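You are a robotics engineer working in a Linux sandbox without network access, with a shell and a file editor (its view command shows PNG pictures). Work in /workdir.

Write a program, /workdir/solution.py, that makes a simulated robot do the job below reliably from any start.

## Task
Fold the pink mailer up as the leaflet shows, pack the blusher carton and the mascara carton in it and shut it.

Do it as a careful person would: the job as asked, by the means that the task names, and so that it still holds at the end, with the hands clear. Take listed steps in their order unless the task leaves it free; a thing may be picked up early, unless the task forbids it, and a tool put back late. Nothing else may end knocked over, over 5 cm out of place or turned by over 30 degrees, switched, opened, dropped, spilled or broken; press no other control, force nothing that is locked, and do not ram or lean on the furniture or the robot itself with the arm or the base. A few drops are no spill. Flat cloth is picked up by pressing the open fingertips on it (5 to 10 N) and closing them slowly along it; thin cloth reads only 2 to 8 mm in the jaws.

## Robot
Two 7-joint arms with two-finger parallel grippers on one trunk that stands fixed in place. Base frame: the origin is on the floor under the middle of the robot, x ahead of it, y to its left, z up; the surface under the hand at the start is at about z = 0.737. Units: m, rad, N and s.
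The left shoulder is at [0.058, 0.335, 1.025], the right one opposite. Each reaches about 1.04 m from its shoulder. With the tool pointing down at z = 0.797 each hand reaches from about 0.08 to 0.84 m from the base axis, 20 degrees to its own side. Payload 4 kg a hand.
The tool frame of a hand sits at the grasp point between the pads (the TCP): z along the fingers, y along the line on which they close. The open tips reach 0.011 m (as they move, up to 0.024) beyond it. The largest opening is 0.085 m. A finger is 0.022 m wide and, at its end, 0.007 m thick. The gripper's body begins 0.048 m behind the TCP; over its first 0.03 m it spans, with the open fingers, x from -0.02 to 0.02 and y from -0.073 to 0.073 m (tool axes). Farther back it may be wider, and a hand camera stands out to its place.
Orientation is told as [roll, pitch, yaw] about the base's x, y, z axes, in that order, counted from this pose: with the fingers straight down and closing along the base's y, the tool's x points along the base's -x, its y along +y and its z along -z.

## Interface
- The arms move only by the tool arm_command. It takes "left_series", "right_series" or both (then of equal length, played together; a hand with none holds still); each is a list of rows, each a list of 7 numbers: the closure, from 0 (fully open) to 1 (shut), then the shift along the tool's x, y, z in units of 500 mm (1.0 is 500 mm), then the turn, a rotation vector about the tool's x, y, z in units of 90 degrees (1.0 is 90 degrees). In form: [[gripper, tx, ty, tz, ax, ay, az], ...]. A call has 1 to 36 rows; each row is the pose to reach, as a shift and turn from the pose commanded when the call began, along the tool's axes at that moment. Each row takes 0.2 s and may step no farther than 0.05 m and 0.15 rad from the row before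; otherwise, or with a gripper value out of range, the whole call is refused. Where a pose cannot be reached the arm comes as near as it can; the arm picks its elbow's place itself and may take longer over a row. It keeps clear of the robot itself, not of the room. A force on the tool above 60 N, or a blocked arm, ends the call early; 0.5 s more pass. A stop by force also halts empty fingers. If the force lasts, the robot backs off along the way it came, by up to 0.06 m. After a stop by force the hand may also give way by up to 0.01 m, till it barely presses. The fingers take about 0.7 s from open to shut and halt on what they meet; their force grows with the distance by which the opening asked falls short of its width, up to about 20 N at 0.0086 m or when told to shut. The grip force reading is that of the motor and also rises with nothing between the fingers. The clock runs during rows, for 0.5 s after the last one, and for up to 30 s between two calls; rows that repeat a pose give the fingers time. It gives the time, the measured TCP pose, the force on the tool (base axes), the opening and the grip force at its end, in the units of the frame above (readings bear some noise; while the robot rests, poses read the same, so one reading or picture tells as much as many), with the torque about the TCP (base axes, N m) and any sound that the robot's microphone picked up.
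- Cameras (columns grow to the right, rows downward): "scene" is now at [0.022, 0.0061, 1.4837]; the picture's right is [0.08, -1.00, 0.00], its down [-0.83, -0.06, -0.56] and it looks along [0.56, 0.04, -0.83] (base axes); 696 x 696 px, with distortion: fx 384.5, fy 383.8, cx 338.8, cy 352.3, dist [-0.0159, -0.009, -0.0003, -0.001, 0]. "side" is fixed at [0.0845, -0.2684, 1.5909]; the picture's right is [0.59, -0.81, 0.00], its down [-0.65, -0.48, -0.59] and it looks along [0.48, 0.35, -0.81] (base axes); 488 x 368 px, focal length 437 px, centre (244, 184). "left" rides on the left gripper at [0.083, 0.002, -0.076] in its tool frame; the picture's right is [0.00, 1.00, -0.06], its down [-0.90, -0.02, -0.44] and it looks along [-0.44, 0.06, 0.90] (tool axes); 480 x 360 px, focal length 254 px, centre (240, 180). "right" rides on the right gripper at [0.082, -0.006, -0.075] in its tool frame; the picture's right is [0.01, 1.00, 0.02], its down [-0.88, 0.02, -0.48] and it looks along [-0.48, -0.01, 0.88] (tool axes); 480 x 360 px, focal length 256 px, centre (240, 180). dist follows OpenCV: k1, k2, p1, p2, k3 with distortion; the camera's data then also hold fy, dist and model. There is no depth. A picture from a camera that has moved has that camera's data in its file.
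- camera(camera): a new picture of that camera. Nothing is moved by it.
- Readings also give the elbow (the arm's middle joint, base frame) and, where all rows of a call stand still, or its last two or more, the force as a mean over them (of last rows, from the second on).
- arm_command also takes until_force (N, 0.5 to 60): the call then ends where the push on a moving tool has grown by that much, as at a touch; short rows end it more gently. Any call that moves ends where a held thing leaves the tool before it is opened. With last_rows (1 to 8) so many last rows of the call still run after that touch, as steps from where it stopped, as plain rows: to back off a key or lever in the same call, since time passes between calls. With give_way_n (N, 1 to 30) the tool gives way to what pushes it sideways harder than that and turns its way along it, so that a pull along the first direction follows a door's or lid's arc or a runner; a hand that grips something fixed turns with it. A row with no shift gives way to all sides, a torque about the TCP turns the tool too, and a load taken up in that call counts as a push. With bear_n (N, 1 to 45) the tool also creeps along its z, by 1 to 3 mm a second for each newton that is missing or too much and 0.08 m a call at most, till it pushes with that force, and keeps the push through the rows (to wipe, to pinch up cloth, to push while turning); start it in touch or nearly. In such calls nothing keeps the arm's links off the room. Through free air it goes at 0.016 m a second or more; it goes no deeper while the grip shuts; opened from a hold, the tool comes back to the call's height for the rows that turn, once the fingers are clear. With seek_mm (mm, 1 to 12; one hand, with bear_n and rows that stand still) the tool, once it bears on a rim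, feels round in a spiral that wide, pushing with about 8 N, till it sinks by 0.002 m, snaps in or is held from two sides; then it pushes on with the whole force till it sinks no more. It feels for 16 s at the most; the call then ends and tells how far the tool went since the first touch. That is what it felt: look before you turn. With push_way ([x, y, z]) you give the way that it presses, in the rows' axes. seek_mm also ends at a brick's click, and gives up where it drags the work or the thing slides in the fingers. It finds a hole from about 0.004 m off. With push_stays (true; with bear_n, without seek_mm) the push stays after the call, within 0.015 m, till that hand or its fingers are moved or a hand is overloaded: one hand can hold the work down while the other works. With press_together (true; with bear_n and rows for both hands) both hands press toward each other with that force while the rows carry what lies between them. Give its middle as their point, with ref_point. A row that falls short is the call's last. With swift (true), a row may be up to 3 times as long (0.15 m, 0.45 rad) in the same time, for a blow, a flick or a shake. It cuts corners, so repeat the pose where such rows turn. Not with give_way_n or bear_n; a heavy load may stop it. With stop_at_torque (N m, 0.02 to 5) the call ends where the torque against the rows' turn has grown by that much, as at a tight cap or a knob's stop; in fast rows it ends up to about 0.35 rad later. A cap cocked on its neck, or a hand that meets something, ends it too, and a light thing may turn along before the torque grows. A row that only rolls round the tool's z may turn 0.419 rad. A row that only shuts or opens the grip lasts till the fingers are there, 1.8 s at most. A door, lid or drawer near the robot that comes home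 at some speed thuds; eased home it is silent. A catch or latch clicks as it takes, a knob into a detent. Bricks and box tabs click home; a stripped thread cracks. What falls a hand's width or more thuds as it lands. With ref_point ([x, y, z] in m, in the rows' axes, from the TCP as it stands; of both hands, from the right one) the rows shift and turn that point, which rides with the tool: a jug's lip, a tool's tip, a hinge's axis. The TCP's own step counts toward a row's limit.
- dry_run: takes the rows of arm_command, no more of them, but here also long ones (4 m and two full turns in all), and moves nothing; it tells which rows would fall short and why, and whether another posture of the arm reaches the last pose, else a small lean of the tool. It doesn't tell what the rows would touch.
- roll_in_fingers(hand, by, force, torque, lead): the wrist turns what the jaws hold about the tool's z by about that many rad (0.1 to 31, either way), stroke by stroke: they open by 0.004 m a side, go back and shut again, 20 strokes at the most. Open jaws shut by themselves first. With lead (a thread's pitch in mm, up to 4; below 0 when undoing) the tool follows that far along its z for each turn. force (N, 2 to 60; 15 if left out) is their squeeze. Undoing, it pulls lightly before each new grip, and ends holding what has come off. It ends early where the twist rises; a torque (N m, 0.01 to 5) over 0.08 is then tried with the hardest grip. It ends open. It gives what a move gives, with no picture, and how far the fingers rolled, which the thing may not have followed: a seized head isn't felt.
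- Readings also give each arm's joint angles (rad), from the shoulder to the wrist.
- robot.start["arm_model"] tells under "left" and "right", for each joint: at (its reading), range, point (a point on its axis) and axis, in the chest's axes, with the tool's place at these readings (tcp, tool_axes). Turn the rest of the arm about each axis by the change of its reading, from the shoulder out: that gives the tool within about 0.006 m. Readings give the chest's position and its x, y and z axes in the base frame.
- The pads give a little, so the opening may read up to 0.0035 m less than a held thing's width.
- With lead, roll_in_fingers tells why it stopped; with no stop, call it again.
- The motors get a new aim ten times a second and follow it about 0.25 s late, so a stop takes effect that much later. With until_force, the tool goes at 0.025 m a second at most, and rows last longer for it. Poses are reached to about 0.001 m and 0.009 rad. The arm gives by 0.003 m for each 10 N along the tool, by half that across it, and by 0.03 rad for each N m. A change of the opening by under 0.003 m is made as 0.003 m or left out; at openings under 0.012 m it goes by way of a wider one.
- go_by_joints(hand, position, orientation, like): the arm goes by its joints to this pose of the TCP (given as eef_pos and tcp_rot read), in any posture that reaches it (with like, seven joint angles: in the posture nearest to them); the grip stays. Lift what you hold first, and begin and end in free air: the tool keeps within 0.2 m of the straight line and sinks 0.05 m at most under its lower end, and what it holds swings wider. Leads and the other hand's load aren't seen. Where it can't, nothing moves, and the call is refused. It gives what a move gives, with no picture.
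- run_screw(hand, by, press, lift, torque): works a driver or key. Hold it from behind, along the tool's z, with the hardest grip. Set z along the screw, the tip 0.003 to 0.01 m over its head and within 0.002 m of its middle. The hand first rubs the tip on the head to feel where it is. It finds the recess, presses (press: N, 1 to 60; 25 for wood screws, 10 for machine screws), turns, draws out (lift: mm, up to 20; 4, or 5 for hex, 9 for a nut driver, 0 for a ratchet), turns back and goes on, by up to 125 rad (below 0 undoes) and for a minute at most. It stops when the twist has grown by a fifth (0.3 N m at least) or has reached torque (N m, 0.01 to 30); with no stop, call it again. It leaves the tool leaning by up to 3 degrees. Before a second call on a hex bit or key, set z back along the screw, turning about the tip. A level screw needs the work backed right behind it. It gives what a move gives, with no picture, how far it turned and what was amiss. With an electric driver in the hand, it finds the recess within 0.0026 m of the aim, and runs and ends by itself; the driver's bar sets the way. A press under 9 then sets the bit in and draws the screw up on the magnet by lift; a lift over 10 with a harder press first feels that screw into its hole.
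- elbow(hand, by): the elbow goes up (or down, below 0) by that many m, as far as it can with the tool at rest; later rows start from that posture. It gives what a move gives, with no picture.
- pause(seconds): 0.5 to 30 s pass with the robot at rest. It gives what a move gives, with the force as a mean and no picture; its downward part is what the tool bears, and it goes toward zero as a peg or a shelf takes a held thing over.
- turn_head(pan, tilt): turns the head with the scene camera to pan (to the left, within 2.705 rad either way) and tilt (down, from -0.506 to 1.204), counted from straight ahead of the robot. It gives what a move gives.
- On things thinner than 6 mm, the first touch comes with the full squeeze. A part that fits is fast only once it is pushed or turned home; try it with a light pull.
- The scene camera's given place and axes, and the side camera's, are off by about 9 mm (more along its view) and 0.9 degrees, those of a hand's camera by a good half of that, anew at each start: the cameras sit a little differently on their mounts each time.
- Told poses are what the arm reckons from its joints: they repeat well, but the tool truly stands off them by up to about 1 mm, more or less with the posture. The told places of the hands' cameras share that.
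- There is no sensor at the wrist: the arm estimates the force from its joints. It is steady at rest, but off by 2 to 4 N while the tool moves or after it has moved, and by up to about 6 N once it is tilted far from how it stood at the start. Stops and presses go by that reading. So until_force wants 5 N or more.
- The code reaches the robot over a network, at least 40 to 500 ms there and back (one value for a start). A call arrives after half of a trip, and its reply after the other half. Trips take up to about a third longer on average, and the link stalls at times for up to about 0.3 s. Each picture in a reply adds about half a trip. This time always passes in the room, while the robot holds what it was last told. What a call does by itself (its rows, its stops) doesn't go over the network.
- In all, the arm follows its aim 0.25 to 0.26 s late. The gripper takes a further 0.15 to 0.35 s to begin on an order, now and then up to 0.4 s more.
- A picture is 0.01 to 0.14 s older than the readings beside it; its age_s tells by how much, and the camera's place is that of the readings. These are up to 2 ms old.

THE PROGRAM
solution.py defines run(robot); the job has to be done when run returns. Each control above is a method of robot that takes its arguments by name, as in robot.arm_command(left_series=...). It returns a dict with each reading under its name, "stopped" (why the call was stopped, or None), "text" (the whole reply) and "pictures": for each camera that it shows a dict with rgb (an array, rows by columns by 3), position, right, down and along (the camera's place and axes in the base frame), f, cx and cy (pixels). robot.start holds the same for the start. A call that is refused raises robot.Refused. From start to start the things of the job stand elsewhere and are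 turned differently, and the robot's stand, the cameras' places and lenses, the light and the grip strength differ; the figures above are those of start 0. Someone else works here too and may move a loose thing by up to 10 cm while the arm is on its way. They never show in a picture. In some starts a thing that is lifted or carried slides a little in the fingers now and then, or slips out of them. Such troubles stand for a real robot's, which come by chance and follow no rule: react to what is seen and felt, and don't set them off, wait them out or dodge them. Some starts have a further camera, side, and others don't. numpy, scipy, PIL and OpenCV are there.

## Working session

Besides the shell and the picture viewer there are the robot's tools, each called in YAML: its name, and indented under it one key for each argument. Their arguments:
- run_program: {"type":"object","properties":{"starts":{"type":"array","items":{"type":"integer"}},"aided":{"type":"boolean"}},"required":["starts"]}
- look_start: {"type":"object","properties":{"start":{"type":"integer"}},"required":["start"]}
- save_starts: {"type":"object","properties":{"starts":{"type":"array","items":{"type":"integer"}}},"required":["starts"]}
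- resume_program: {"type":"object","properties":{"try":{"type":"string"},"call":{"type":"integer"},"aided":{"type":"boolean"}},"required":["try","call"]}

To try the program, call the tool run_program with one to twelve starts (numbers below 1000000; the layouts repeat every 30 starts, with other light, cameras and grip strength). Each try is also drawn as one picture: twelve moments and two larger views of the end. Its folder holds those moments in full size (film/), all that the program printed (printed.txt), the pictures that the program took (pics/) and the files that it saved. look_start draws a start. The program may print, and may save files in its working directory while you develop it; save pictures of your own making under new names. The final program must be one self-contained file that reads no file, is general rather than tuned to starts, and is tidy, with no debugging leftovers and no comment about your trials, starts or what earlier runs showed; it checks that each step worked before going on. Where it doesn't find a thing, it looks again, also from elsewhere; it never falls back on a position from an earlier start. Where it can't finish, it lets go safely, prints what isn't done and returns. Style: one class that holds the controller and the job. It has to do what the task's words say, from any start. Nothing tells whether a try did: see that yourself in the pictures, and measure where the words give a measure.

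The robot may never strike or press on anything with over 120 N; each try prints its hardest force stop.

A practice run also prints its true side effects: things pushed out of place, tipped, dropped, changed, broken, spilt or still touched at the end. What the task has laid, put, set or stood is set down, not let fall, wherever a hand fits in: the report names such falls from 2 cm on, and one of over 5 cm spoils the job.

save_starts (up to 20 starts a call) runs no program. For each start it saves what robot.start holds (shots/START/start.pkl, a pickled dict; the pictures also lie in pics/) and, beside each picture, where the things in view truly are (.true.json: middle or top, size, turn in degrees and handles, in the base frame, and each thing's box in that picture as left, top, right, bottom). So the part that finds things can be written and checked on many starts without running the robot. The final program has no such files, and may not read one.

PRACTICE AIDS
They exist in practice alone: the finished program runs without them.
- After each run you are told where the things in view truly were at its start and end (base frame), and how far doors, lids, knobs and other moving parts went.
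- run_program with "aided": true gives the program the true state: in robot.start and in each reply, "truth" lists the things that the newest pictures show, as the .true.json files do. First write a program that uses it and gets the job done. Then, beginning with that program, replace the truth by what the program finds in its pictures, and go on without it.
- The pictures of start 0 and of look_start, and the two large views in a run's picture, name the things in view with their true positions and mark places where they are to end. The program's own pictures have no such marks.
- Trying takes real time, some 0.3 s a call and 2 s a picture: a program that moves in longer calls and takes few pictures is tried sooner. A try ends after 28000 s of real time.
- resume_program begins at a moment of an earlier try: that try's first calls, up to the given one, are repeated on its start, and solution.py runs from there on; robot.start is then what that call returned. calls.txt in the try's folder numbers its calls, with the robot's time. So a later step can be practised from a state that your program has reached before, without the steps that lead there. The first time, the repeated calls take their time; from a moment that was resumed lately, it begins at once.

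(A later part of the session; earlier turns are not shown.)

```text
truly, parts that move: pink mailer right back ear turns from 90 (shut) to 0 (open) degrees: 0 at the start, -54.7 to 147.7 on the way, 89.5 at the end; pink mailer right lid wing turns from 90 (shut) to 0 (open) degrees: 0 at the start, -1.1 to 160.2 on the way, 92.5 at the end; pink mailer right wall top turns from 90 (shut) to 0 (open) degrees: -0 at the start, -0 to 98.7 on the way, 93.3 at the end; pink mailer left inner wall turns from 90 (shut) to 0 (open) degrees: -0 at the start, -0 to 110.1 on the way, 85.3 at the end; pink mailer right outer wall turns from 90 (shut) to 0 (open) degrees: -0 at the start, -0 to 90.4 on the way, 89.6 at the end; pink mailer right inner wall turns from 90 (shut) to 0 (open) degrees: -0 at the start, -0 to 110.7 on the way, 86.1 at the end; pink mailer left wall top turns from 90 (shut) to 0 (open) degrees: -0 at the start, -0 to 97.9 on the way, 94.1 at the end; pink mailer left back ear turns from 90 (shut) to 0 (open) degrees: 0 at the start, -54.7 to 146.6 on the way, 89.5 at the end
The mailer is folded, packed and shut.

start 19: the program ran to its end; ended at 710 s after 332 calls; force stops 0; side effects: none; picture: runs/041_start19/film.png
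truly, at the start (base frame, m): pink mailer middle [0.492, 0.048, 0.741], turned -105.0 degrees; blusher carton middle [0.587, -0.292, 0.748], turned -115.0 degrees; pink mailer inside top [0.495, 0.047, 0.743], turned -105.0 degrees; mascara carton middle [0.706, 0.327, 0.749], turned -131.0 degrees; pink mailer right back ear middle [0.542, -0.077, 0.741], turned to 0.0 degrees (shut 90.0, open 0.0); pink mailer right inner wall middle [0.443, -0.135, 0.741], turned to -0.0 degrees (shut 90.0, open 0.0); pink mailer right wall top middle [0.451, -0.102, 0.741], turned to -0.0 degrees (shut 90.0, open 0.0); pink mailer right outer wall middle [0.46, -0.068, 0.741], turned to -0.0 degrees (shut 90.0, open 0.0); pink mailer right lid wing middle [0.624, -0.092, 0.741], turned to 0.0 degrees (shut 90.0, open 0.0); pink mailer right front ear middle [0.385, -0.035, 0.741], turned to -0.0 degrees (shut 90.0, open 0.0); pink mailer back wall middle [0.572, 0.026, 0.741], turned to -0.0 degrees (shut 90.0, open 0.0); pink mailer left inner wall middle [0.54, 0.23, 0.741], turned to -0.0 degrees (shut 90.0, open 0.0); pink mailer lid middle [0.65, 0.005, 0.741], turned to -0.0 degrees (shut 90.0, open 0.0); pink mailer left wall top middle [0.532, 0.197, 0.741], turned to -0.0 degrees (shut 90.0, open 0.0); pink mailer left front ear middle [0.441, 0.173, 0.741], turned to -0.0 degrees (shut 90.0, open 0.0); pink mailer left outer wall middle [0.523, 0.164, 0.741], turned to -0.0 degrees (shut 90.0, open 0.0)
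truly, at the end (base frame, m): pink mailer middle [0.535, 0.049, 0.741], turned -89.0 degrees; blusher carton middle [0.53, 0.049, 0.751], turned -89.0 degrees; pink mailer inside top [0.539, 0.049, 0.743], turned -89.0 degrees; mascara carton middle [0.569, 0.05, 0.752], turned -89.0 degrees; pink mailer left wall top middle [0.533, 0.134, 0.804], turned to 92.8 degrees (shut 90.0, open 0.0); pink mailer right wall top middle [0.536, -0.036, 0.804], turned to 94.0 degrees (shut 90.0, open 0.0); pink mailer left outer wall middle [0.533, 0.138, 0.773], turned to 89.6 degrees (shut 90.0, open 0.0); pink mailer left lid wing middle [0.535, 0.126, 0.779], turned to 90.6 degrees (shut 90.0, open 0.0); pink mailer left inner wall middle [0.533, 0.13, 0.773], turned to 86.5 degrees (shut 90.0, open 0.0); pink mailer left front ear middle [0.504, 0.134, 0.772], turned to 89.4 degrees (shut 90.0, open 0.0); pink mailer left back ear middle [0.562, 0.135, 0.771], turned to 89.5 degrees (shut 90.0, open 0.0); pink mailer right outer wall middle [0.536, -0.039, 0.773], turned to 89.6 degrees (shut 90.0, open 0.0); pink mailer right lid wing middle [0.538, -0.026, 0.779], turned to 93.6 degrees (shut 90.0, open 0.0); pink mailer right inner wall middle [0.536, -0.032, 0.773], turned to 85.3 degrees (shut 90.0, open 0.0); pink mailer right back ear middle [0.565, -0.036, 0.771], turned to 89.5 degrees (shut 90.0, open 0.0); pink mailer right front ear middle [0.507, -0.037, 0.772], turned to 89.4 degrees (shut 90.0, open 0.0)
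truly, parts that move: pink mailer right back ear turns from 90 (shut) to 0 (open) degrees: 0 at the start, -51.4 to 150.6 on the way, 89.5 at the end; pink mailer right inner wall turns from 90 (shut) to 0 (open) degrees: -0 at the start, -0 to 108.5 on the way, 85.3 at the end; pink mailer right wall top turns from 90 (shut) to 0 (open) degrees: -0 at the start, -0 to 98.8 on the way, 94 at the end; pink mailer right outer wall turns from 90 (shut) to 0 (open) degrees: -0 at the start, -0 to 90.5 on the way, 89.6 at the end; pink mailer right lid wing turns from 90 (shut) to 0 (open) degrees: 0 at the start, 0 to 161.3 on the way, 93.6 at the end; pink mailer right front ear turns from 90 (shut) to 0 (open) degrees: -0 at the start, -27.9 to 151.5 on the way, 89.4 at the end; pink mailer back wall turns from 90 (shut) to 0 (open) degrees: -0 at the start, -0 to 152.8 on the way, 91.2 at the end; pink mailer left inner wall turns from 90 (shut) to 0 (open) degrees: -0 at the start, -0 to 108.8 on the way, 86.5 at the end
The mailer is folded, packed and shut.
```

```bash
cd /workdir && ls && wc -l src/* && cat runs/041_start46/log.txt | head -120
```

```text
__pycache__
dev
last.sh
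mk.sh
pics
runs
shots
solution.py
src
start0
tr.sh
v
   31 src/a_head.py
   88 src/b_geom.py
   30 src/c_model.py
  297 src/c_vision.py
  147 src/d_ctrl.py
  121 src/e_look.py
  318 src/f_job.py
   85 src/g_pack.py
  105 src/h_top.py
    4 src/z_run.py
 1226 total
survey [379 97 733 31] -> [372 35]  |off [1 1 -0] dz0.6 q 0.97 0.96 0.98 0.89 0.99 0.96 0.99 [28 22]
#27 t52 mailer  |off [0 -0 -1] moved [0 1 1] q0.98 cf 0.99/0 0.99/0
#46 t110 back wall B=86 LID=-27 lBE=-24 rBE=-24 |off [-0 -0 0] moved [-1 1 0] q0.98 cf 0.99/0
#56 t124 front wall  |off [-0 -0 -0] moved [-1 0 0] q0.97 cf 0.99/2
#73 t174 front wall B=83 |off [1 -0 0] moved [1 -0 2] q0.96 cf 0.99/0
>> Setback: the fold did not take.
#90 t228 front wall  |off [0 -0 -0] moved [1 -1 1] q0.95 cf 0.99/0
>> Setback: the fold did not take.
#108 t282 front wall  |off [0 -0 -0] moved [1 -0 1] q0.95 cf 0.99/0
>> Setback: the fold did not take.
#126 t336 front wall  |off [0 -0 -1] moved [0 -0 1] q0.95 cf 0.99/0
>> Setback: the fold did not take.
#137 t350 front wall  |off [1 0 -0] moved [-1 -1 0] q0.96 cf 0.83/1
#154 t402 front wall  |off [-0 1 0] moved [1 1 2] q0.96 cf 0.98/0
>> Setback: the fold did not take.
#171 t454 front wall F=87 lFE=-12 rFE=-12 |off [-1 0 -0] moved [3 -1 4] q0.94 cf 0.99/0
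#181 t467 left ears  |off [-0 0 -0] moved [-1 -0 0] q0.89 cf 0.84/0
#200 t504 left ears F=80 B=80 lFE=85 lBE=85 |off [0 0 -0] moved [-1 -0 -0] q0.90 F~90 rFE~-17 cf 0.91/0
#218 t543 right ears rFE=87 rBE=84 |off [0 0 -0] moved [-0 0 0] q0.87 F~90 cf 0.87/1
#246 t596 side wall F=86 B=86 lO=50 lT=48 lI=4 |off [-0 -1 1] moved [1 1 0] q0.83 cf 0.91/0
   ! 257 ['heard: click']
#265 t638 side wall B=88 lFE=89 lBE=89 lO=90 lT=94 lI=85 |off [1 -0 0] moved [-0 -0 0] q0.92 T~-6 lFE~85 cf 0.90/0
#284 t677 side wall F=89 rO=50 rT=47 rI=4 |off [-0 -0 0] moved [2 3 0] q0.90 cf 0.90/2
   ! 296 ['heard: click']
#307 t723 side wall rFE=89 rBE=89 rO=90 rT=94 rI=85 |off [-0 0 0] moved [0 1 -0] q0.91 rFE~85 rBE~85 cf 0.82/2
#321 t752 left wing LID=-11 |off [-0 -0 0] moved [1 -1 -0] q0.94 cf 0.90/1
#336 t781 left wing lW=91 |off [-1 0 -0] moved [3 -0 -0] q0.93 cf 0.99/1
#351 t811 right wing rW=90 |off [-0 0 1] moved [4 -0 0] q0.94 cf 0.99/1
#370 t848 flap LID=-33 T=46 |off [-0 0 0] moved [1 -0 0] q0.93 cf 0.99/1 0.98/0
  mascara scene [137 345] y117 err [-1 -1 0 -3 -2] 
  mascara left [138 346] y116 err [0 0 -0 -3 -1] 
   ! 382 ['stopped in row 15 (left hand): the force on the tool changed by as much as was asked; the commanded pose now l']
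  mascara left [7 0] y90 err [2 -0 -0 -0 -7] 
  mascara left [43 0] y92 err [5 -1 1 -2 -8] 
#398 t899 mascara  |off [-0 0 -0] moved [4 0 -0] q0.94 cf 0.99/1
  blusher scene [153 -247] y93 err [-2 1 -1 2 3] 
  blusher right [155 -247] y94 err [0 1 -0 -0 -1] 
   ! 409 ['stopped in row 7 (right hand): the held thing left the tool; the commanded pose is now the measured one']
#413 t920 blusher  |off [-1 0 -0] moved [0 -0 0] q0.91 cf 0.99/1
>> Setback: the carton slipped out of the fingers.
  no blusher scene  mascara[34 1 13]y-89t0 blusher[100 -231 10]y-87t0
  blusher scene [97 -231] y92 err [-1 0 -1 0 2] 
  blusher right [98 -230] y93 err [-0 1 0 -0 -1] 
  blusher right [-6 0] y90 err [2 1 0 1 -1] 
#439 t961 blusher  |off [-1 0 -0] moved [-0 0 -0] q0.94 cf 0.99/1
#456 t999 lid B=91 LID=92 T=88 |off [0 0 -0] moved [-3 8 -1] q0.86 cf 0.99/1
>> The mailer is folded, packed and shut.
 mascara[34 2 13]y-89t0 blusher[-8 -0 13]y-89t0 clicks 2
```

```bash
cd /workdir && cat src/a_head.py src/f_job.py
```

```text
"""Folds the pink mailer, packs the blusher and the mascara carton in it and shuts it.

Lengths are in mm and angles in degrees. The box frame lies on the table under the middle of the
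mailer's base: u towards the lid, v to the left, z up. A hand pose is (fingertip point, rotation,
jaw gap) in that frame; it is written for the left hand and mirrored for the right one.
"""
import re
from functools import partial

import cv2
import numpy as np
from scipy.ndimage import map_coordinates
from scipy.spatial.transform import Rotation

HANDS = ("left", "right")
OTHER = {"left": "right", "right": "left"}
MIRROR = {"left": np.eye(3), "right": np.diag([1.0, -1.0, 1.0])}
TOOL_DOWN = np.diag([-1.0, 1.0, -1.0])
OPEN = 85.0
FINGER = 7.3
SLOW_BELOW = 85.0
GRIP_HEIGHT = 6.0
READY = np.array([400.0, 300.0, 1090.0])
POSTURE = [-0.4, 0.6, -1.0, 1.5, 0.5, 1.3, 2.4]
CAMERAS = ("scene",) + HANDS
CARTONS = {"mascara": (120.0, 24.0, 18.0), "blusher": (71.0, 55.0, 17.0)}
PLACE = {"x": 30, "y": 30, "yaw": 10}
MOUNTS = {(camera, index): spread for camera in CAMERAS
          for index, spread in enumerate((7, 7, 10, 0.7, 0.7, 0.7) if camera == "scene" else (4, 4, 8, 0.4, 0.4, 0.4))}
TRIES = 6

    # ---------------------------------------------------------------- holding the box

    def press(self, hands, spot, force):
        """Presses down on a spot from just above it; a stretched arm gives more and has to go deeper."""
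        self.follow(dict.fromkeys(hands, [shifted(spot, z=-force / 2.5)]), step=5)
        if min(map(self.load, hands)) < force / 4:
            raise RuntimeError("a hand found nothing to press on")
        missing = {hand: force - self.load(hand) for hand in hands if self.load(hand) < force - 3}
        if missing:
            self.follow({hand: [shifted(self.aimed(hand), z=-missing[hand] / 1.7)] for hand in missing}, step=5)

    def bear_down(self, hand, hold, force, above):
        self.move(hand, above)
        self.confirm_box()
        self.move(hand, shifted(hold, z=14))
        self.press([hand], hold, force)

    def hold_base(self, hand):
        hold = pose((10, 92, 3.5), tool(0, -3), OPEN)
        self.bear_down(hand, hold, 20, shifted(hold, z=100))

    def hold_side_wall(self, hand, u=0, back=-3):
        hold = pose((u, 85, 42), tool(0, back), 36)
        self.move(hand, shifted(hold, v=20, z=70), shifted(hold, z=45))
        self.confirm_box()
        self.move(hand, hold)
        if not 6 < self.set_gap(hand, 0) < 13:
            raise RuntimeError("the holding hand missed the side wall")
        self.move(hand, shifted(self.aimed(hand), z=-4))

    def hold_wall_top(self, hand):
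        hold = pose((-30, 85.5, 63), tool(30), 30, (0, -15, 0))
        self.bear_down(hand, hold, 30, shifted(hold, v=25, z=66))

    def press_blank(self):
        spot = pose((-5, 139, 3), tool(spin=abs(self.box["yaw"])), 0)
        self.move_both(shifted(spot, v=25, z=100), shifted(spot, z=30))
        self.confirm_box()
        self.move_both(shifted(spot, z=12))
        self.press(HANDS, spot, 22)

    # ---------------------------------------------------------------- placing the box

    def choose_workplace(self):
        """Near where the blank lies, but within the reach of both arms and away from the cartons."""
        x, y, _ = vec(self.box["x"], self.box["y"], 0) + yawed(self.box["yaw"]) @ (50, 0, 0)
        y = np.clip(y, -35, 35)
        for carton in filter(None, self.cartons.values()):
            y = min(y, carton["y"] - 215) if carton["y"] > self.box["y"] else max(y, carton["y"] + 215)
        self.workplace = vec(min(x - 50, 510), y)

    def drag(self, hands):
        """Slides the mailer with the hands that hold it to the workplace and turns it straight."""
        holds = {hand: self.aimed(hand) for hand in hands}
        stations = []
        for place in np.linspace([self.box[key] for key in PLACE], (*self.workplace, 0), 7):
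            self.box.update(zip(PLACE, place))
            stations.append({hand: self.to_base(hand, holds[hand]) for hand in hands})
        self.follow({hand: [self.to_box(hand, station[hand]) for station in stations] for hand in hands}, step=10)
        lags = {hand: holds[hand][0] - self.reached(hand)[0] for hand in hands}
        self.follow({hand: [shifted(holds[hand], *lags[hand][:2] * 1.5)] * 3 + [holds[hand]] for hand in hands})

    def straighten(self):
        """Brings the mailer back to the workplace if it has strayed from it."""
        for _ in range(3):
            if self.workplace is None or \
                    abs(self.box["yaw"]) < 4.5 and np.linalg.norm(self.workplace - (self.box["x"], self.box["y"])) < 20:
                return
            hands = self.locked[:1]
            if hands and self.box["lid"] < 10:
                self.hold_side_wall(hands[0], -20, -8)
            elif max(self.box[hand + " outer"] for hand in HANDS) < 20:
                self.press_blank()
            else:
                return
            self.drag(hands or HANDS)
            self.withdraw()
            self.look()

    # ---------------------------------------------------------------- folding

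    def catch_edge(self, hand, edge, outwards, corner, rolled, roll):
        """Presses an inner pad on a flat panel's edge and rolls it, so that it takes the edge up."""
        def at(offset, angle, height):
            return grounded(pose(vec(*edge) + offset * outwards, rolled(angle), OPEN, corner), height)

        self.move(hand, at(7, 0, 14))
        self.move(hand, at(7, 0, -0.5), at(-8, 0, -0.5), step=5)
        rise = np.clip(lowest(self.reached(hand)), 0, 3)
        if (self.reached(hand)[0] - at(0, 0, 0)[0]) @ outwards > 3.5:
            # The pad has met the table's own edge.
            self.move(hand, at(12, 0, -0.5), at(12, 0, 2), at(-8, 0, 2), step=5)
        elif rise > 1:
            # The push bends a stretched arm upwards, off the edge.
            self.move(hand, at(5, 0, -0.5), at(0, 0, -1), at(-8, 0, -0.5 - rise), step=5)
        self.move(hand, *[at(-8, angle, -rise) for angle in (8, 16, 24, roll)], turn=8.4)

    def fold_back_wall(self, hand):
        pad = -OPEN / 2
        hold = pose((-34, 50, 5.5), tool(0, -14), OPEN)
        self.follow({hand: [pose((170, 86, 90), tool(0, 3, 90, 14), OPEN)], OTHER[hand]: [shifted(hold, z=90)]})
        self.bear_down(OTHER[hand], hold, 22, shifted(hold, z=80))
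        self.catch_edge(hand, (207, 84, 0), vec(cosd(19.6), sind(19.6), 0), (11, pad, 0),
                        lambda roll: tool(roll, 3 + roll / 10, 90, 14), 30)
        lift = [pose(lid_point(wall, lid, 87.5, 100, -1.5) - vec(press, 0, 9),
                     tool(30, 6, 90, 3 + np.degrees(np.arctan(0.355 * cosd(lid)))), OPEN, (-11, pad, 0))
                for wall, lid, press in ((6, 10, 6), (12, 20, 6), (19, 30, 5), (33, 45, 4), (48, 60, 3),
                                         (63, 75, 2), (75, 87, 0), (84, 96, 0))]
        grip = tool(30, 0, 90)
        self.move(hand, *lift, *[pose(lid_point(86, 93, 56, 102, -2), grip, gap, (0, -gap / 2, 0))
                                 for gap in (85, 85, 75, 65, 55, 45, 35, 25, 15, 15)], step=11)

        def by_lid(wall, lid=90, gap=0):
            return pose(lid_point(wall, lid, 56, 102), grip, gap)

        self.move(hand, *[by_lid(88)] * 3)
        if self.measured(hand)[2] < 1.2:
            raise RuntimeError("the lid did not come up between the fingers")
        self.move(hand, *map(by_lid, (110, 125, 135, 145, 152, 158)), step=7)
        self.wait(20)
        self.move(hand, *map(by_lid, (145, 135, 120, 105)), step=9)
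        self.move(hand, *[by_lid(100, 80, 80)] * 2, shifted(by_lid(100, 80, 80), 10, 40, 70), step=15)

    def fold_front_wall(self, hand):
        pad = OPEN / 2
        hold = pose((27, 32, 5.5), tool(30, -4), 0)
        self.follow({hand: [pose((-70, 100, 180), tool(0, -3, 90, 5), OPEN), pose((-80, 30, 80), tool(0, -3, 90, 5), OPEN)],
                     OTHER[hand]: [shifted(hold, -15, 70, 150), shifted(hold, 0, 30, 80)]})
        self.bear_down(OTHER[hand], hold, 26, shifted(hold, 0, 15, 60))
        self.catch_edge(hand, (-114, 16, 0), vec(-1, 0, 0), (11, pad, 0),
                        lambda roll: tool(roll, -3 - roll / 10, 90, 5), 28)
        lean = tool(28, -6, 90, -4)

        def outside(angle, along):
            return chain((-51.5, 35, 1.5), (along, 180 - angle), (1.5, 270 - angle))

        def push(angle):
            return pose(outside(angle, 50), lean, 20, (-11, 10, 0))

        self.move(hand, *[pose(outside(angle, 62.5) + vec(press, 0, -9), lean, OPEN, (-11, pad, 0))
                          for angle, press in ((12, 8), (25, 8), (40, 8), (55, 7), (70, 6))], step=8)
        self.set_gap(hand, 20)
        self.move(hand, *map(push, (115, 130, 140, 150, 159)), step=8)
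        self.wait(20)
        self.move(hand, *map(push, (148, 135, 120, 105, 90)), shifted(push(80), -5, 0, 30),
                  shifted(push(80), -10, 20, 60), step=14)

    def sweep(self, hand, hinge, inwards, lean, height, lever, peak, seconds):
        """Sweeps a panel that stands out to the side round its hinge, far enough for it to stay square."""
        def touch(angle):
            along = vec(0, cosd(angle), 0) + inwards * sind(angle)
            normal = vec(0, sind(angle), 0) - inwards * cosd(angle)
            tip = hinge + along * (lever + 4 * max(0, 1 - angle / 90)) + normal * (1.5 + tip_extent(lean, 0, normal))
            return pose((tip[0], tip[1], height or tip[2]), lean, 0)

        self.move(hand, *map(touch, np.linspace(0, peak, 11)), step=13)
        self.wait(seconds)
        self.move(hand, *map(touch, (140, 120, 100, 80, 60)), step=20)

    def fold_ear(self, hand, end):
        """End is 1 for the back wall's ear and -1 for the front wall's."""
        lean = tool(45, -4 if end > 0 else 8)
        self.move(hand, pose((end * 70, 165, 85), lean, 0), pose((end * 95, 155, 38), lean, 0),
                  pose((end * 95, 122, 19), lean, 0), step=30)
        self.sweep(hand, vec(end * 52, 84.7, 17), vec(-end, 0, 0), lean, 17, 33, 155, 3)
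        self.move(hand, shifted(self.aimed(hand), v=30, z=70))

    def square_wall(self, hand, end):
        """Takes a folded ear and pulls its wall upright by it."""
        def by_ear(wall, gap):
            ear = chain((51.5, 85.5, 1.5), (30, wall), (30, wall + 90)) * (end, 1, 1)
            return with_gap(pose(ear, tool(0, -6 - end * (wall - 80)), 44), gap)

        self.move(hand, shifted(by_ear(80, 44), z=50), by_ear(80, 44))
        if self.set_gap(hand, 0) < 1.2:
            raise RuntimeError("an ear is not folded in")
        self.move(hand, by_ear(93, 0), turn=4)
        self.box["back" if end > 0 else "front"] = 89
        self.set_gap(hand, 44)
        self.move(hand, shifted(self.aimed(hand), z=55))

    def raise_side_wall(self, hand):
        """Shovels the side wall up till it meets the ears, and bends the inner wall over."""
        pad = OPEN / 2

        def push(outer, fold, along, out=24, gap=28, back=0):
            return pose(side_point(outer, fold, along, -25), tool(out, back), gap, (0, gap / 2, 0))

        under = push(18, 42, 32, 32, OPEN)
        if self.box[hand + " outer"] + self.box[hand + " top"] > 30:
            way = [shifted(under, v=60, z=70), shifted(under, v=60, z=-15), shifted(under, z=-15)]
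        else:
            self.move(hand, pose((-22, 186, 90), tool(3, 0, 0, 5), OPEN))
            self.catch_edge(hand, (-37, 220, 0), vec(0, 1, 0), (11, pad, 0),
                            lambda roll: tool(3 + roll / 10, roll, 0, 5), 28)
            way = [pose(side_point(outer, fold, 62.3, -18) - vec(0, press, 0), tool(out, back, 0, -back / 7), OPEN,
                        (-11, pad, -depth))
                   for outer, fold, press, out, back, depth in ((2, 8, 7, 6, 28, 10), (5, 15, 6, 8, 28, 10),
                                                                (8, 28, 5, 16, 22, 12), (11, 38, 3, 28, 10, 18))]
        self.move(hand, *way, under, push(35, 40, 30, 30, OPEN), push(50, 40, 32, 26, OPEN), push(62, 40, 34, 24, OPEN),
                  step=10)
        self.set_gap(hand, 28)
        self.move(hand, push(90, 45, 38), push(92, 65, 42), push(92, 80, 44), push(92, 92, 44), step=8)
        self.wait(4)
        self.move(hand, push(80, 80, 46), push(65, 68, 48), push(50, 55, 51), shifted(push(42, 45, 51), v=10, z=30), step=20)

    def roll_inner_wall(self, hand):
        """Rolls the inner wall down over the ears, squeezes it home and presses its tab into the base."""
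        def pushing(v, z, out):
            return pose((0, v, z), tool(out), 42, (0, 21, 0))

        def astride(out, depth, gap):
            return pose((0, 91, 65), tool(out), gap, (0, gap / 2, -depth))

        def squeezing(out, width, gap=0):
            return pose((0, 90 - width / 2, 50), tool(out), gap, (0, 0, -37))

        self.move(hand, pushing(200, 130, 45), pushing(195, 90, 45), pushing(180, 36, 45), step=25)
        self.move(hand, pushing(135, 37, 45), pushing(110, 46, 45), pushing(96, 50, 40), pushing(89, 51, 30), step=9)
        self.move(hand, *[astride(out, 15, 40) for out in (22, 15, 7, 0)],
                  *[astride(0, depth, gap) for depth, gap in ((18, 36), (22, 32), (28, 29)) for _ in range(2)],
                  astride(0, 50, 29), step=6, turn=4)
        self.wait(6)
        self.move(hand, *[squeezing(0, 27)] * 3, *[squeezing(0, 10)] * 3, step=6)
        for _ in range(3):
            if self.measured(hand)[2] > 12.5:
                # Rocking the jaws outwards as they close lifts the tab over the base, on which it has jammed.
                self.move(hand, *[squeezing(0, 30, 34)] * 3, squeezing(-9, 33, 34), *[squeezing(-9, 27)] * 4,
                          squeezing(0, 10), squeezing(4, 5), *[squeezing(0, 10)] * 2, turn=2.5)
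        if self.measured(hand)[2] > 12.5:
            raise RuntimeError("the inner wall jams")
        # Borne down on the base, the tab drops into its slot as the wall springs back from the squeeze.
        self.move(hand, shifted(squeezing(0, 10), z=-5), step=3)
        self.set_gap(hand, 30)
        top = pose((0, 83, 66.5), tool(), 0)
        self.move(hand, pose((0, 85, 85), tool(), 30), *[shifted(top, z=18)] * 2, shifted(top, z=10))
        clicks = self.clicks
        for force in (24, 34):
            if self.clicks == clicks:
                self.press([hand], top, force)
        self.move(hand, shifted(top, z=30))

    def raise_lid(self, hand):
        """Pushes the lid up from behind so that it rests nearly upright, where the hands reach it."""
        def behind(lid):
            return pose(lid_point(90, lid, 157, 30, -1.5), tool(12, -10, 90), 62, (0, -31, -20))

        start = behind(self.box["back"] + self.box["lid"] - 7)
        self.hold_side_wall(OTHER[hand], -20, -8)
        self.move(hand, shifted(start, 0, 110, 70), shifted(start, z=65), start)
        self.move(hand, *map(behind, (70, 82, 93)), step=12)
        self.wait(2)
        self.move(hand, behind(80), behind(68), shifted(behind(68), z=55), shifted(behind(68), 0, 110, 60), step=20)

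    def pinch_lid(self, hand, along):
        lid = self.box["back"] + self.box["lid"]
        grip = pose(lid_point(self.box["back"], lid, along, 48), tool(25, 90 - lid, 90), 50)
        clear = drawn_back(grip, 175 - along)
        self.move(hand, shifted(clear, v=60), clear)
        self.confirm_box()
        self.move(hand, grip, step=15)
        if not 1.2 < self.set_gap(hand, 0) < 6:
            raise RuntimeError("the fingers missed the lid")
        return clear

    def fold_wing(self, hand):
        clear = self.pinch_lid(OTHER[hand], 87)
        lid = self.box["back"] + self.box["lid"]
        hinge, inwards = lid_point(self.box["back"], lid, 58, 77), vec(-sind(lid), 0, cosd(lid))
        behind = pose(hinge + vec(0, 38, 0) - 36 * inwards, tool(45), 0)
        self.move(hand, shifted(behind, v=60, z=20), behind)
        self.sweep(hand, hinge, inwards, tool(45), None, 36, 162, 4)
        self.move(hand, shifted(self.aimed(hand), v=60, z=10))
        self.set_gap(OTHER[hand], 50)
        self.move(OTHER[hand], clear, shifted(clear, v=70, z=10))

    def fold_flap(self, hand):
        rest = self.box["back"] + self.box["lid"]

        def by_flap(lid, fold, gap=0):
            return pose(flap_point(lid, fold, 22, 48), tool(25, 90 - lid - fold, 90), gap)

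        self.hold_side_wall(OTHER[hand], -20, -8)
        self.pinch_lid(hand, 124)
        self.move(hand, *[by_flap(rest + (26 - rest) * part, 88 * part) for part in np.linspace(0.1, 1, 10)])
        self.wait(4)
        self.move(hand, *[by_flap(26 + 30 * part, 88 - 42 * part) for part in np.linspace(0.25, 1, 4)])
        self.set_gap(hand, 60)
        self.move(hand, drawn_back(self.aimed(hand), 60))

    def tuck_lid(self, hand):
        """Swings the lid over by its flap, steers the flap in behind the front wall and presses the lid down."""
        gap, v = 62, -8

        def on_flap(lid, fold, forwards=0, clear=0):
            outer = FINGER if lid + fold < 180 else 0
            return pose(flap_point(lid, fold, 36 + outer, v, -1.5 - clear), tool(8, -forwards, 90), gap,
                        (0, gap / 2 + outer, 0))

        def on_lid(u, z):
            return pose((u, v, z), tool(8, 0, 90), gap, (0, -gap / 2, 0))

        now = self.box["back"] + self.box["lid"]
        stages = [stage for stage in ((75, 60, 5), (95, 68), (115, 80), (130, 98), (140, 112, 2), (147, 119, 7),
                                      (152, 119, 12), (156, 117, 15)) if stage[0] > now - 3]
        if len(stages) > 2:
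            start = on_flap(now, self.box["flap"], 10 if now < 75 else 0, 18)
            self.hold_wall_top(OTHER[hand])
            self.move(hand, shifted(start, -15, 110, 70), shifted(start, z=55), start)
            self.move(hand, *[on_flap(*stage) for stage in stages], step=11)
            self.move(hand, on_lid(0, 80), on_lid(-25, 88), step=7)
            self.withdraw([OTHER[hand]])
        else:
            self.move(hand, on_lid(-25, 160), on_lid(-25, 110))
        self.move(hand, on_lid(-30, 72), on_lid(-31, 58), step=4)
        self.wait(5)
        self.move(hand, on_lid(-32, 80), step=8)
```

```bash
cd /workdir && cat src/b_geom.py src/c_model.py src/d_ctrl.py
```

```text
def vec(*values):
    return np.array(values, float)


def sind(angle):
    return np.sin(np.radians(angle))


def cosd(angle):
    return np.cos(np.radians(angle))


def turned(axis, angle):
    """Rotation matrix about a unit axis."""
    return cv2.Rodrigues(vec(*axis) * np.radians(angle))[0]


def yawed(angle):
    return turned((0, 0, 1), angle)


def tool(out=0.0, back=0.0, spin=0.0, yaw=0.0):
    """Fingers down, spun about themselves, with the wrist leaning outwards and towards the lid."""
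    return yawed(yaw) @ turned((0, 1, 0), back) @ turned((1, 0, 0), -out) @ yawed(spin) @ TOOL_DOWN


def tip_reach(gap):
    """How far the fingertips stand beyond the TCP."""
    return np.sqrt(57.5 ** 2 - (gap / 2 - 5.5) ** 2) - 33.0


def pose(point, rotation, gap, feature=(0, 0, 0)):
    """The pose that puts a feature of the fingers (tool axes, from between the tips) on a point."""
    return vec(*point) - rotation @ vec(*feature), rotation, gap


def watch_pose():
    """Beside the mailer, with the hand's camera on it."""
    return pose((0, 190, 190), tool(35), 0)


def shifted(hand_pose, u=0.0, v=0.0, z=0.0):
    return hand_pose[0] + vec(u, v, z), hand_pose[1], hand_pose[2]


def drawn_back(hand_pose, distance):
    return shifted(hand_pose, *(-distance * hand_pose[1][:, 2]))


def with_gap(hand_pose, gap):
    """The same TCP with another jaw gap."""
    return drawn_back(hand_pose, tip_reach(hand_pose[2]) - tip_reach(gap))[:2] + (gap,)


def tip_extent(rotation, gap, direction):
    """How far the corners of the fingertips stand out along a direction."""
    return 11 * abs(direction @ rotation[:, 0]) + (gap / 2 + FINGER) * abs(direction @ rotation[:, 1])


def lowest(hand_pose):
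    return hand_pose[0][2] - tip_extent(*hand_pose[1:], vec(0, 0, 1))


def grounded(hand_pose, height):
    return shifted(hand_pose, z=height - lowest(hand_pose))


def chain(start, *links):
    """End of a run of (length, direction) links in the u-z plane; direction 0 is u, 90 is up."""
    return vec(*start) + sum(length * vec(cosd(way), 0, sind(way)) for length, way in links)


def lid_point(wall, lid, along, v, inwards=0.0):
    """A point of the lid, given the directions of the back wall and of the lid."""
    return chain((51.5, v, 1.5), (62.5, wall), (along, lid), (inwards, lid + 90))


def flap_point(lid, fold, along, v, inwards=0.0):
    return chain(lid_point(90, lid, 99.5, v), (along, lid + fold), (inwards, lid + fold + 90))


def side_point(outer, fold, along, u):
    """A point on the outside of the left inner wall."""
    v, _, z = chain((88, 0, 1.5), (63.5, outer), (6.2, outer + max(fold / 2, fold - 13)),
                    (along, outer + fold), (-1.5, outer + fold + 90))
    return vec(u, v, z)



def blank_panels():
    """The die cut: name -> (parent panel, point on the hinge, hinge axis, outline), all lying flat."""
    def whole(*half):
        return list(half) + [(u, -v) for u, v in reversed(half)]

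    panels = {
        "base": (None, (0, 0), (0, 0), whole((-51.5, 88), (51.5, 88))),
        "front": ("base", (-51.5, 0), (0, 1),
                  whole((-51.5, 84.7), (-114, 84.7), (-114, 11), (-108.5, 9.5), (-104.5, 5.5), (-103, 0.1))),
        "back": ("base", (51.5, 0), (0, -1), whole((51.5, 84.7), (114, 84.7))),
        "lid": ("back", (114, 0), (0, -1), whole((114, 77), (213.5, 77))),
        "flap": ("lid", (213.5, 0), (0, -1), whole((213.5, 72.5), (252, 72.5), (261, 70), (268, 63), (271, 54))),
    }
    ear = vec((55, 84.7), (55, 127), (59, 131), (97, 131), (110.5, 108), (112, 84.7))
    wing = [(116, 77), (118, 87), (122.5, 97), (129, 106), (139, 116), (150, 124.5), (161, 131), (190.5, 131), (209.5, 77)]
    inner = [(-50, 157.7), (50, 157.7), (46, 220), (9, 220), (8, 222.5), (-8, 222.5), (-9, 220), (-46, 220)]
    for side, sign in zip(HANDS, (1, -1)):
        for name, parent, outline in (("front ear", "front", ear * (-1, 1)), ("back ear", "back", ear), ("wing", "lid", wing),
                                      ("outer", "base", [(-53, 88), (53, 88), (53, 151.5), (-53, 151.5)]),
                                      ("top", side + " outer", [(-50, 151.5), (50, 151.5), (50, 157.7), (-50, 157.7)]),
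                                      ("inner", side + " top", inner)):
            panels[f"{side} {name}"] = parent, (0, sign * outline[0][1]), (sign, 0), vec(*outline) * (1, sign)
    return {name: (parent, vec(*hinge, 1.5), vec(*axis, 0), vec(*outline))
            for name, (parent, hinge, axis, outline) in panels.items()}


PANELS = blank_panels()
HINGES = list(PANELS)[1:]

class MailerPacker:
    """The controller and the job. A step that goes wrong raises RuntimeError."""

    def __init__(self, robot):
        self.robot = robot
        self.readings = robot.start
        self.aim = {hand: self.measured(hand) for hand in HANDS}
        self.clicks = 0
        self.box = {"x": 420.0, "y": 0.0, "z": 740.0, "yaw": 0.0, **dict.fromkeys(HINGES, 0.0)}
        self.locked = []
        self.cartons = {}
        self.mounts = dict.fromkeys(MOUNTS, 0.0)
        self.workplace = None
        self.tries = 0

    # ---------------------------------------------------------------- moving

    def call(self, control, **arguments):
        reply = getattr(self.robot, control)(**arguments)
        if "left_eef_pos" in reply:
            self.readings = reply
        self.clicks += len(re.findall(r"heard:.*click", reply["text"]))
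        return reply

    def measured(self, hand):
        """TCP, rotation and jaw gap in the base frame."""
        rotation = Rotation.from_euler("xyz", self.readings[hand + "_tcp_rot"]).as_matrix() @ TOOL_DOWN
        gap = np.clip(self.readings[hand + "_gripper_width"] * 1000, 0, OPEN)
        return vec(*self.readings[hand + "_eef_pos"]) * 1000, rotation, gap

    def box_frame(self, hand):
        return vec(self.box["x"], self.box["y"], self.box["z"]), yawed(self.box["yaw"]) @ MIRROR[hand]

    def to_base(self, hand, hand_pose):
        origin, axes = self.box_frame(hand)
        tcp, rotation, gap = drawn_back(hand_pose, tip_reach(hand_pose[2]))
        return origin + axes @ tcp, axes @ rotation @ MIRROR[hand], gap

    def to_box(self, hand, tcp_pose):
        origin, axes = self.box_frame(hand)
        tip, rotation, gap = drawn_back(tcp_pose, -tip_reach(tcp_pose[2]))
        return axes.T @ (tip - origin), axes.T @ rotation @ MIRROR[hand], gap

    def aimed(self, hand):
        return self.to_box(hand, self.aim[hand])

    def reached(self, hand):
        return self.to_box(hand, self.measured(hand))

    def load(self, hand):
        """How hard the hand bears down, in N."""
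        return self.readings[hand + "_force"][2]

    def rows_along(self, paths, step, turn):
        """Cuts the hands' paths into short steps that stay in time and sink slowly near the work."""
        last = {hand: self.aimed(hand) for hand in paths}
        rows = {hand: [] for hand in paths}
        for index in range(max(map(len, paths.values()))):
            goal = {hand: path[min(index, len(path) - 1)] for hand, path in paths.items()}
            twist = {hand: Rotation.from_matrix(last[hand][1].T @ goal[hand][1]).as_rotvec() for hand in paths}
            count = 1
            for hand in paths:
                count = max(count, np.linalg.norm(goal[hand][0] - last[hand][0]) / step,
                            np.degrees(np.linalg.norm(twist[hand])) / turn, abs(goal[hand][2] - last[hand][2]) / 20)
            stride, part = 1 / np.ceil(count - 1e-6), 0.0
            while part < 1 - 1e-6:
                advance = min(stride, 1 - part)
                for hand in paths:
                    drop = lowest(last[hand]) - lowest(goal[hand])
                    if drop > 10:
                        advance = min(advance, max(10, lowest(last[hand]) - part * drop - SLOW_BELOW) / drop)
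                part += advance
                for hand in paths:
                    (tip, rotation, gap), end = last[hand], goal[hand]
                    rows[hand].append(self.to_base(hand, (tip + (end[0] - tip) * part,
                                                          rotation @ cv2.Rodrigues(twist[hand] * part)[0],
                                                          gap + (end[2] - gap) * part)))
            last = goal
        return rows

    def series(self, hand, rows):
        start, axes, _ = self.aim[hand]
        return [np.r_[np.clip(1 - gap / OPEN, 0, 1), axes.T @ (tcp - start) / 500,
                      Rotation.from_matrix(axes.T @ rotation).as_rotvec() / (np.pi / 2)].tolist()
                for tcp, rotation, gap in rows]

    def follow(self, paths, step=38, turn=8, carrying=False, **options):
        """Plays the hands' paths together. Returns False where a touch or a lost load ended them."""
        rows = self.rows_along(paths, step, turn)
        while any(rows.values()):
            batch = {hand: rest[:36] for hand, rest in rows.items()}
            reply = self.call("arm_command", **options,
                              **{hand + "_series": self.series(hand, part) for hand, part in batch.items()})
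            stop = reply["stopped"]
            short = [hand for hand in batch if hand + " hand out of reach" in reply["text"]]
            ended = re.search(r"row (\d+)", reply["text"]) if stop or short else None
            done = int(ended.group(1)) if ended else 36
            self.aim.update({hand: part[:done][-1] for hand, part in batch.items()})
            rows = {hand: rest[done:] for hand, rest in rows.items()}
            if stop:
                rows = {hand: [self.aim[hand]] + rows.get(hand, []) for hand in HANDS}
                self.adopt_measured(HANDS)
                # A panel that swings off the pads also counts as a lost load and slackens both hands.
                lost = "left the tool" in stop
                if lost and carrying or "as was asked" in stop:
                    return False
                if not lost:
                    raise RuntimeError(stop)
            elif short:
                missed = max(np.linalg.norm(self.reached(hand)[0] - self.aimed(hand)[0]) for hand in short)
                self.adopt_measured(short)
                if missed > 15:
                    raise RuntimeError("a hand could not reach its pose")
            if (stop or short) and any(rows.values()):
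                rows = self.rows_along({hand: [self.to_box(hand, row) for row in rest]
                                        for hand, rest in rows.items()}, 40, 8.5)
        return True

    def adopt_measured(self, hands=HANDS):
        for hand in hands:
            self.aim[hand] = self.measured(hand)[:2] + (self.aim[hand][2],)

    def move(self, hand, *path, **options):
        return self.follow({hand: path}, **options)

    def move_both(self, *path, **options):
        return self.follow(dict.fromkeys(HANDS, path), **options)

    def set_gap(self, hand, gap):
        """Works the jaws with the TCP at rest and returns the gap that they reach."""
        self.move(hand, *[with_gap(self.aimed(hand), gap)] * 4)
        return self.measured(hand)[2]

    def wait(self, seconds):
        self.call("pause", seconds=seconds)

    def withdraw(self, hands=HANDS):
        """Draws the hands out of the work along their fingers and takes them to where they watch it."""
        paths = {}
        for hand in hands:
            if self.measured(hand)[2] > self.aim[hand][2] + 2.2:
                self.set_gap(hand, min(OPEN, self.measured(hand)[2] + 25))
            now = shifted(self.aimed(hand), z=max(0, self.load(hand) - 4) / 2)
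            paths[hand] = [now, drawn_back(now, max(0, 90 - lowest(now)) / abs(now[1][2, 2])), watch_pose()]
        self.follow(paths)
```

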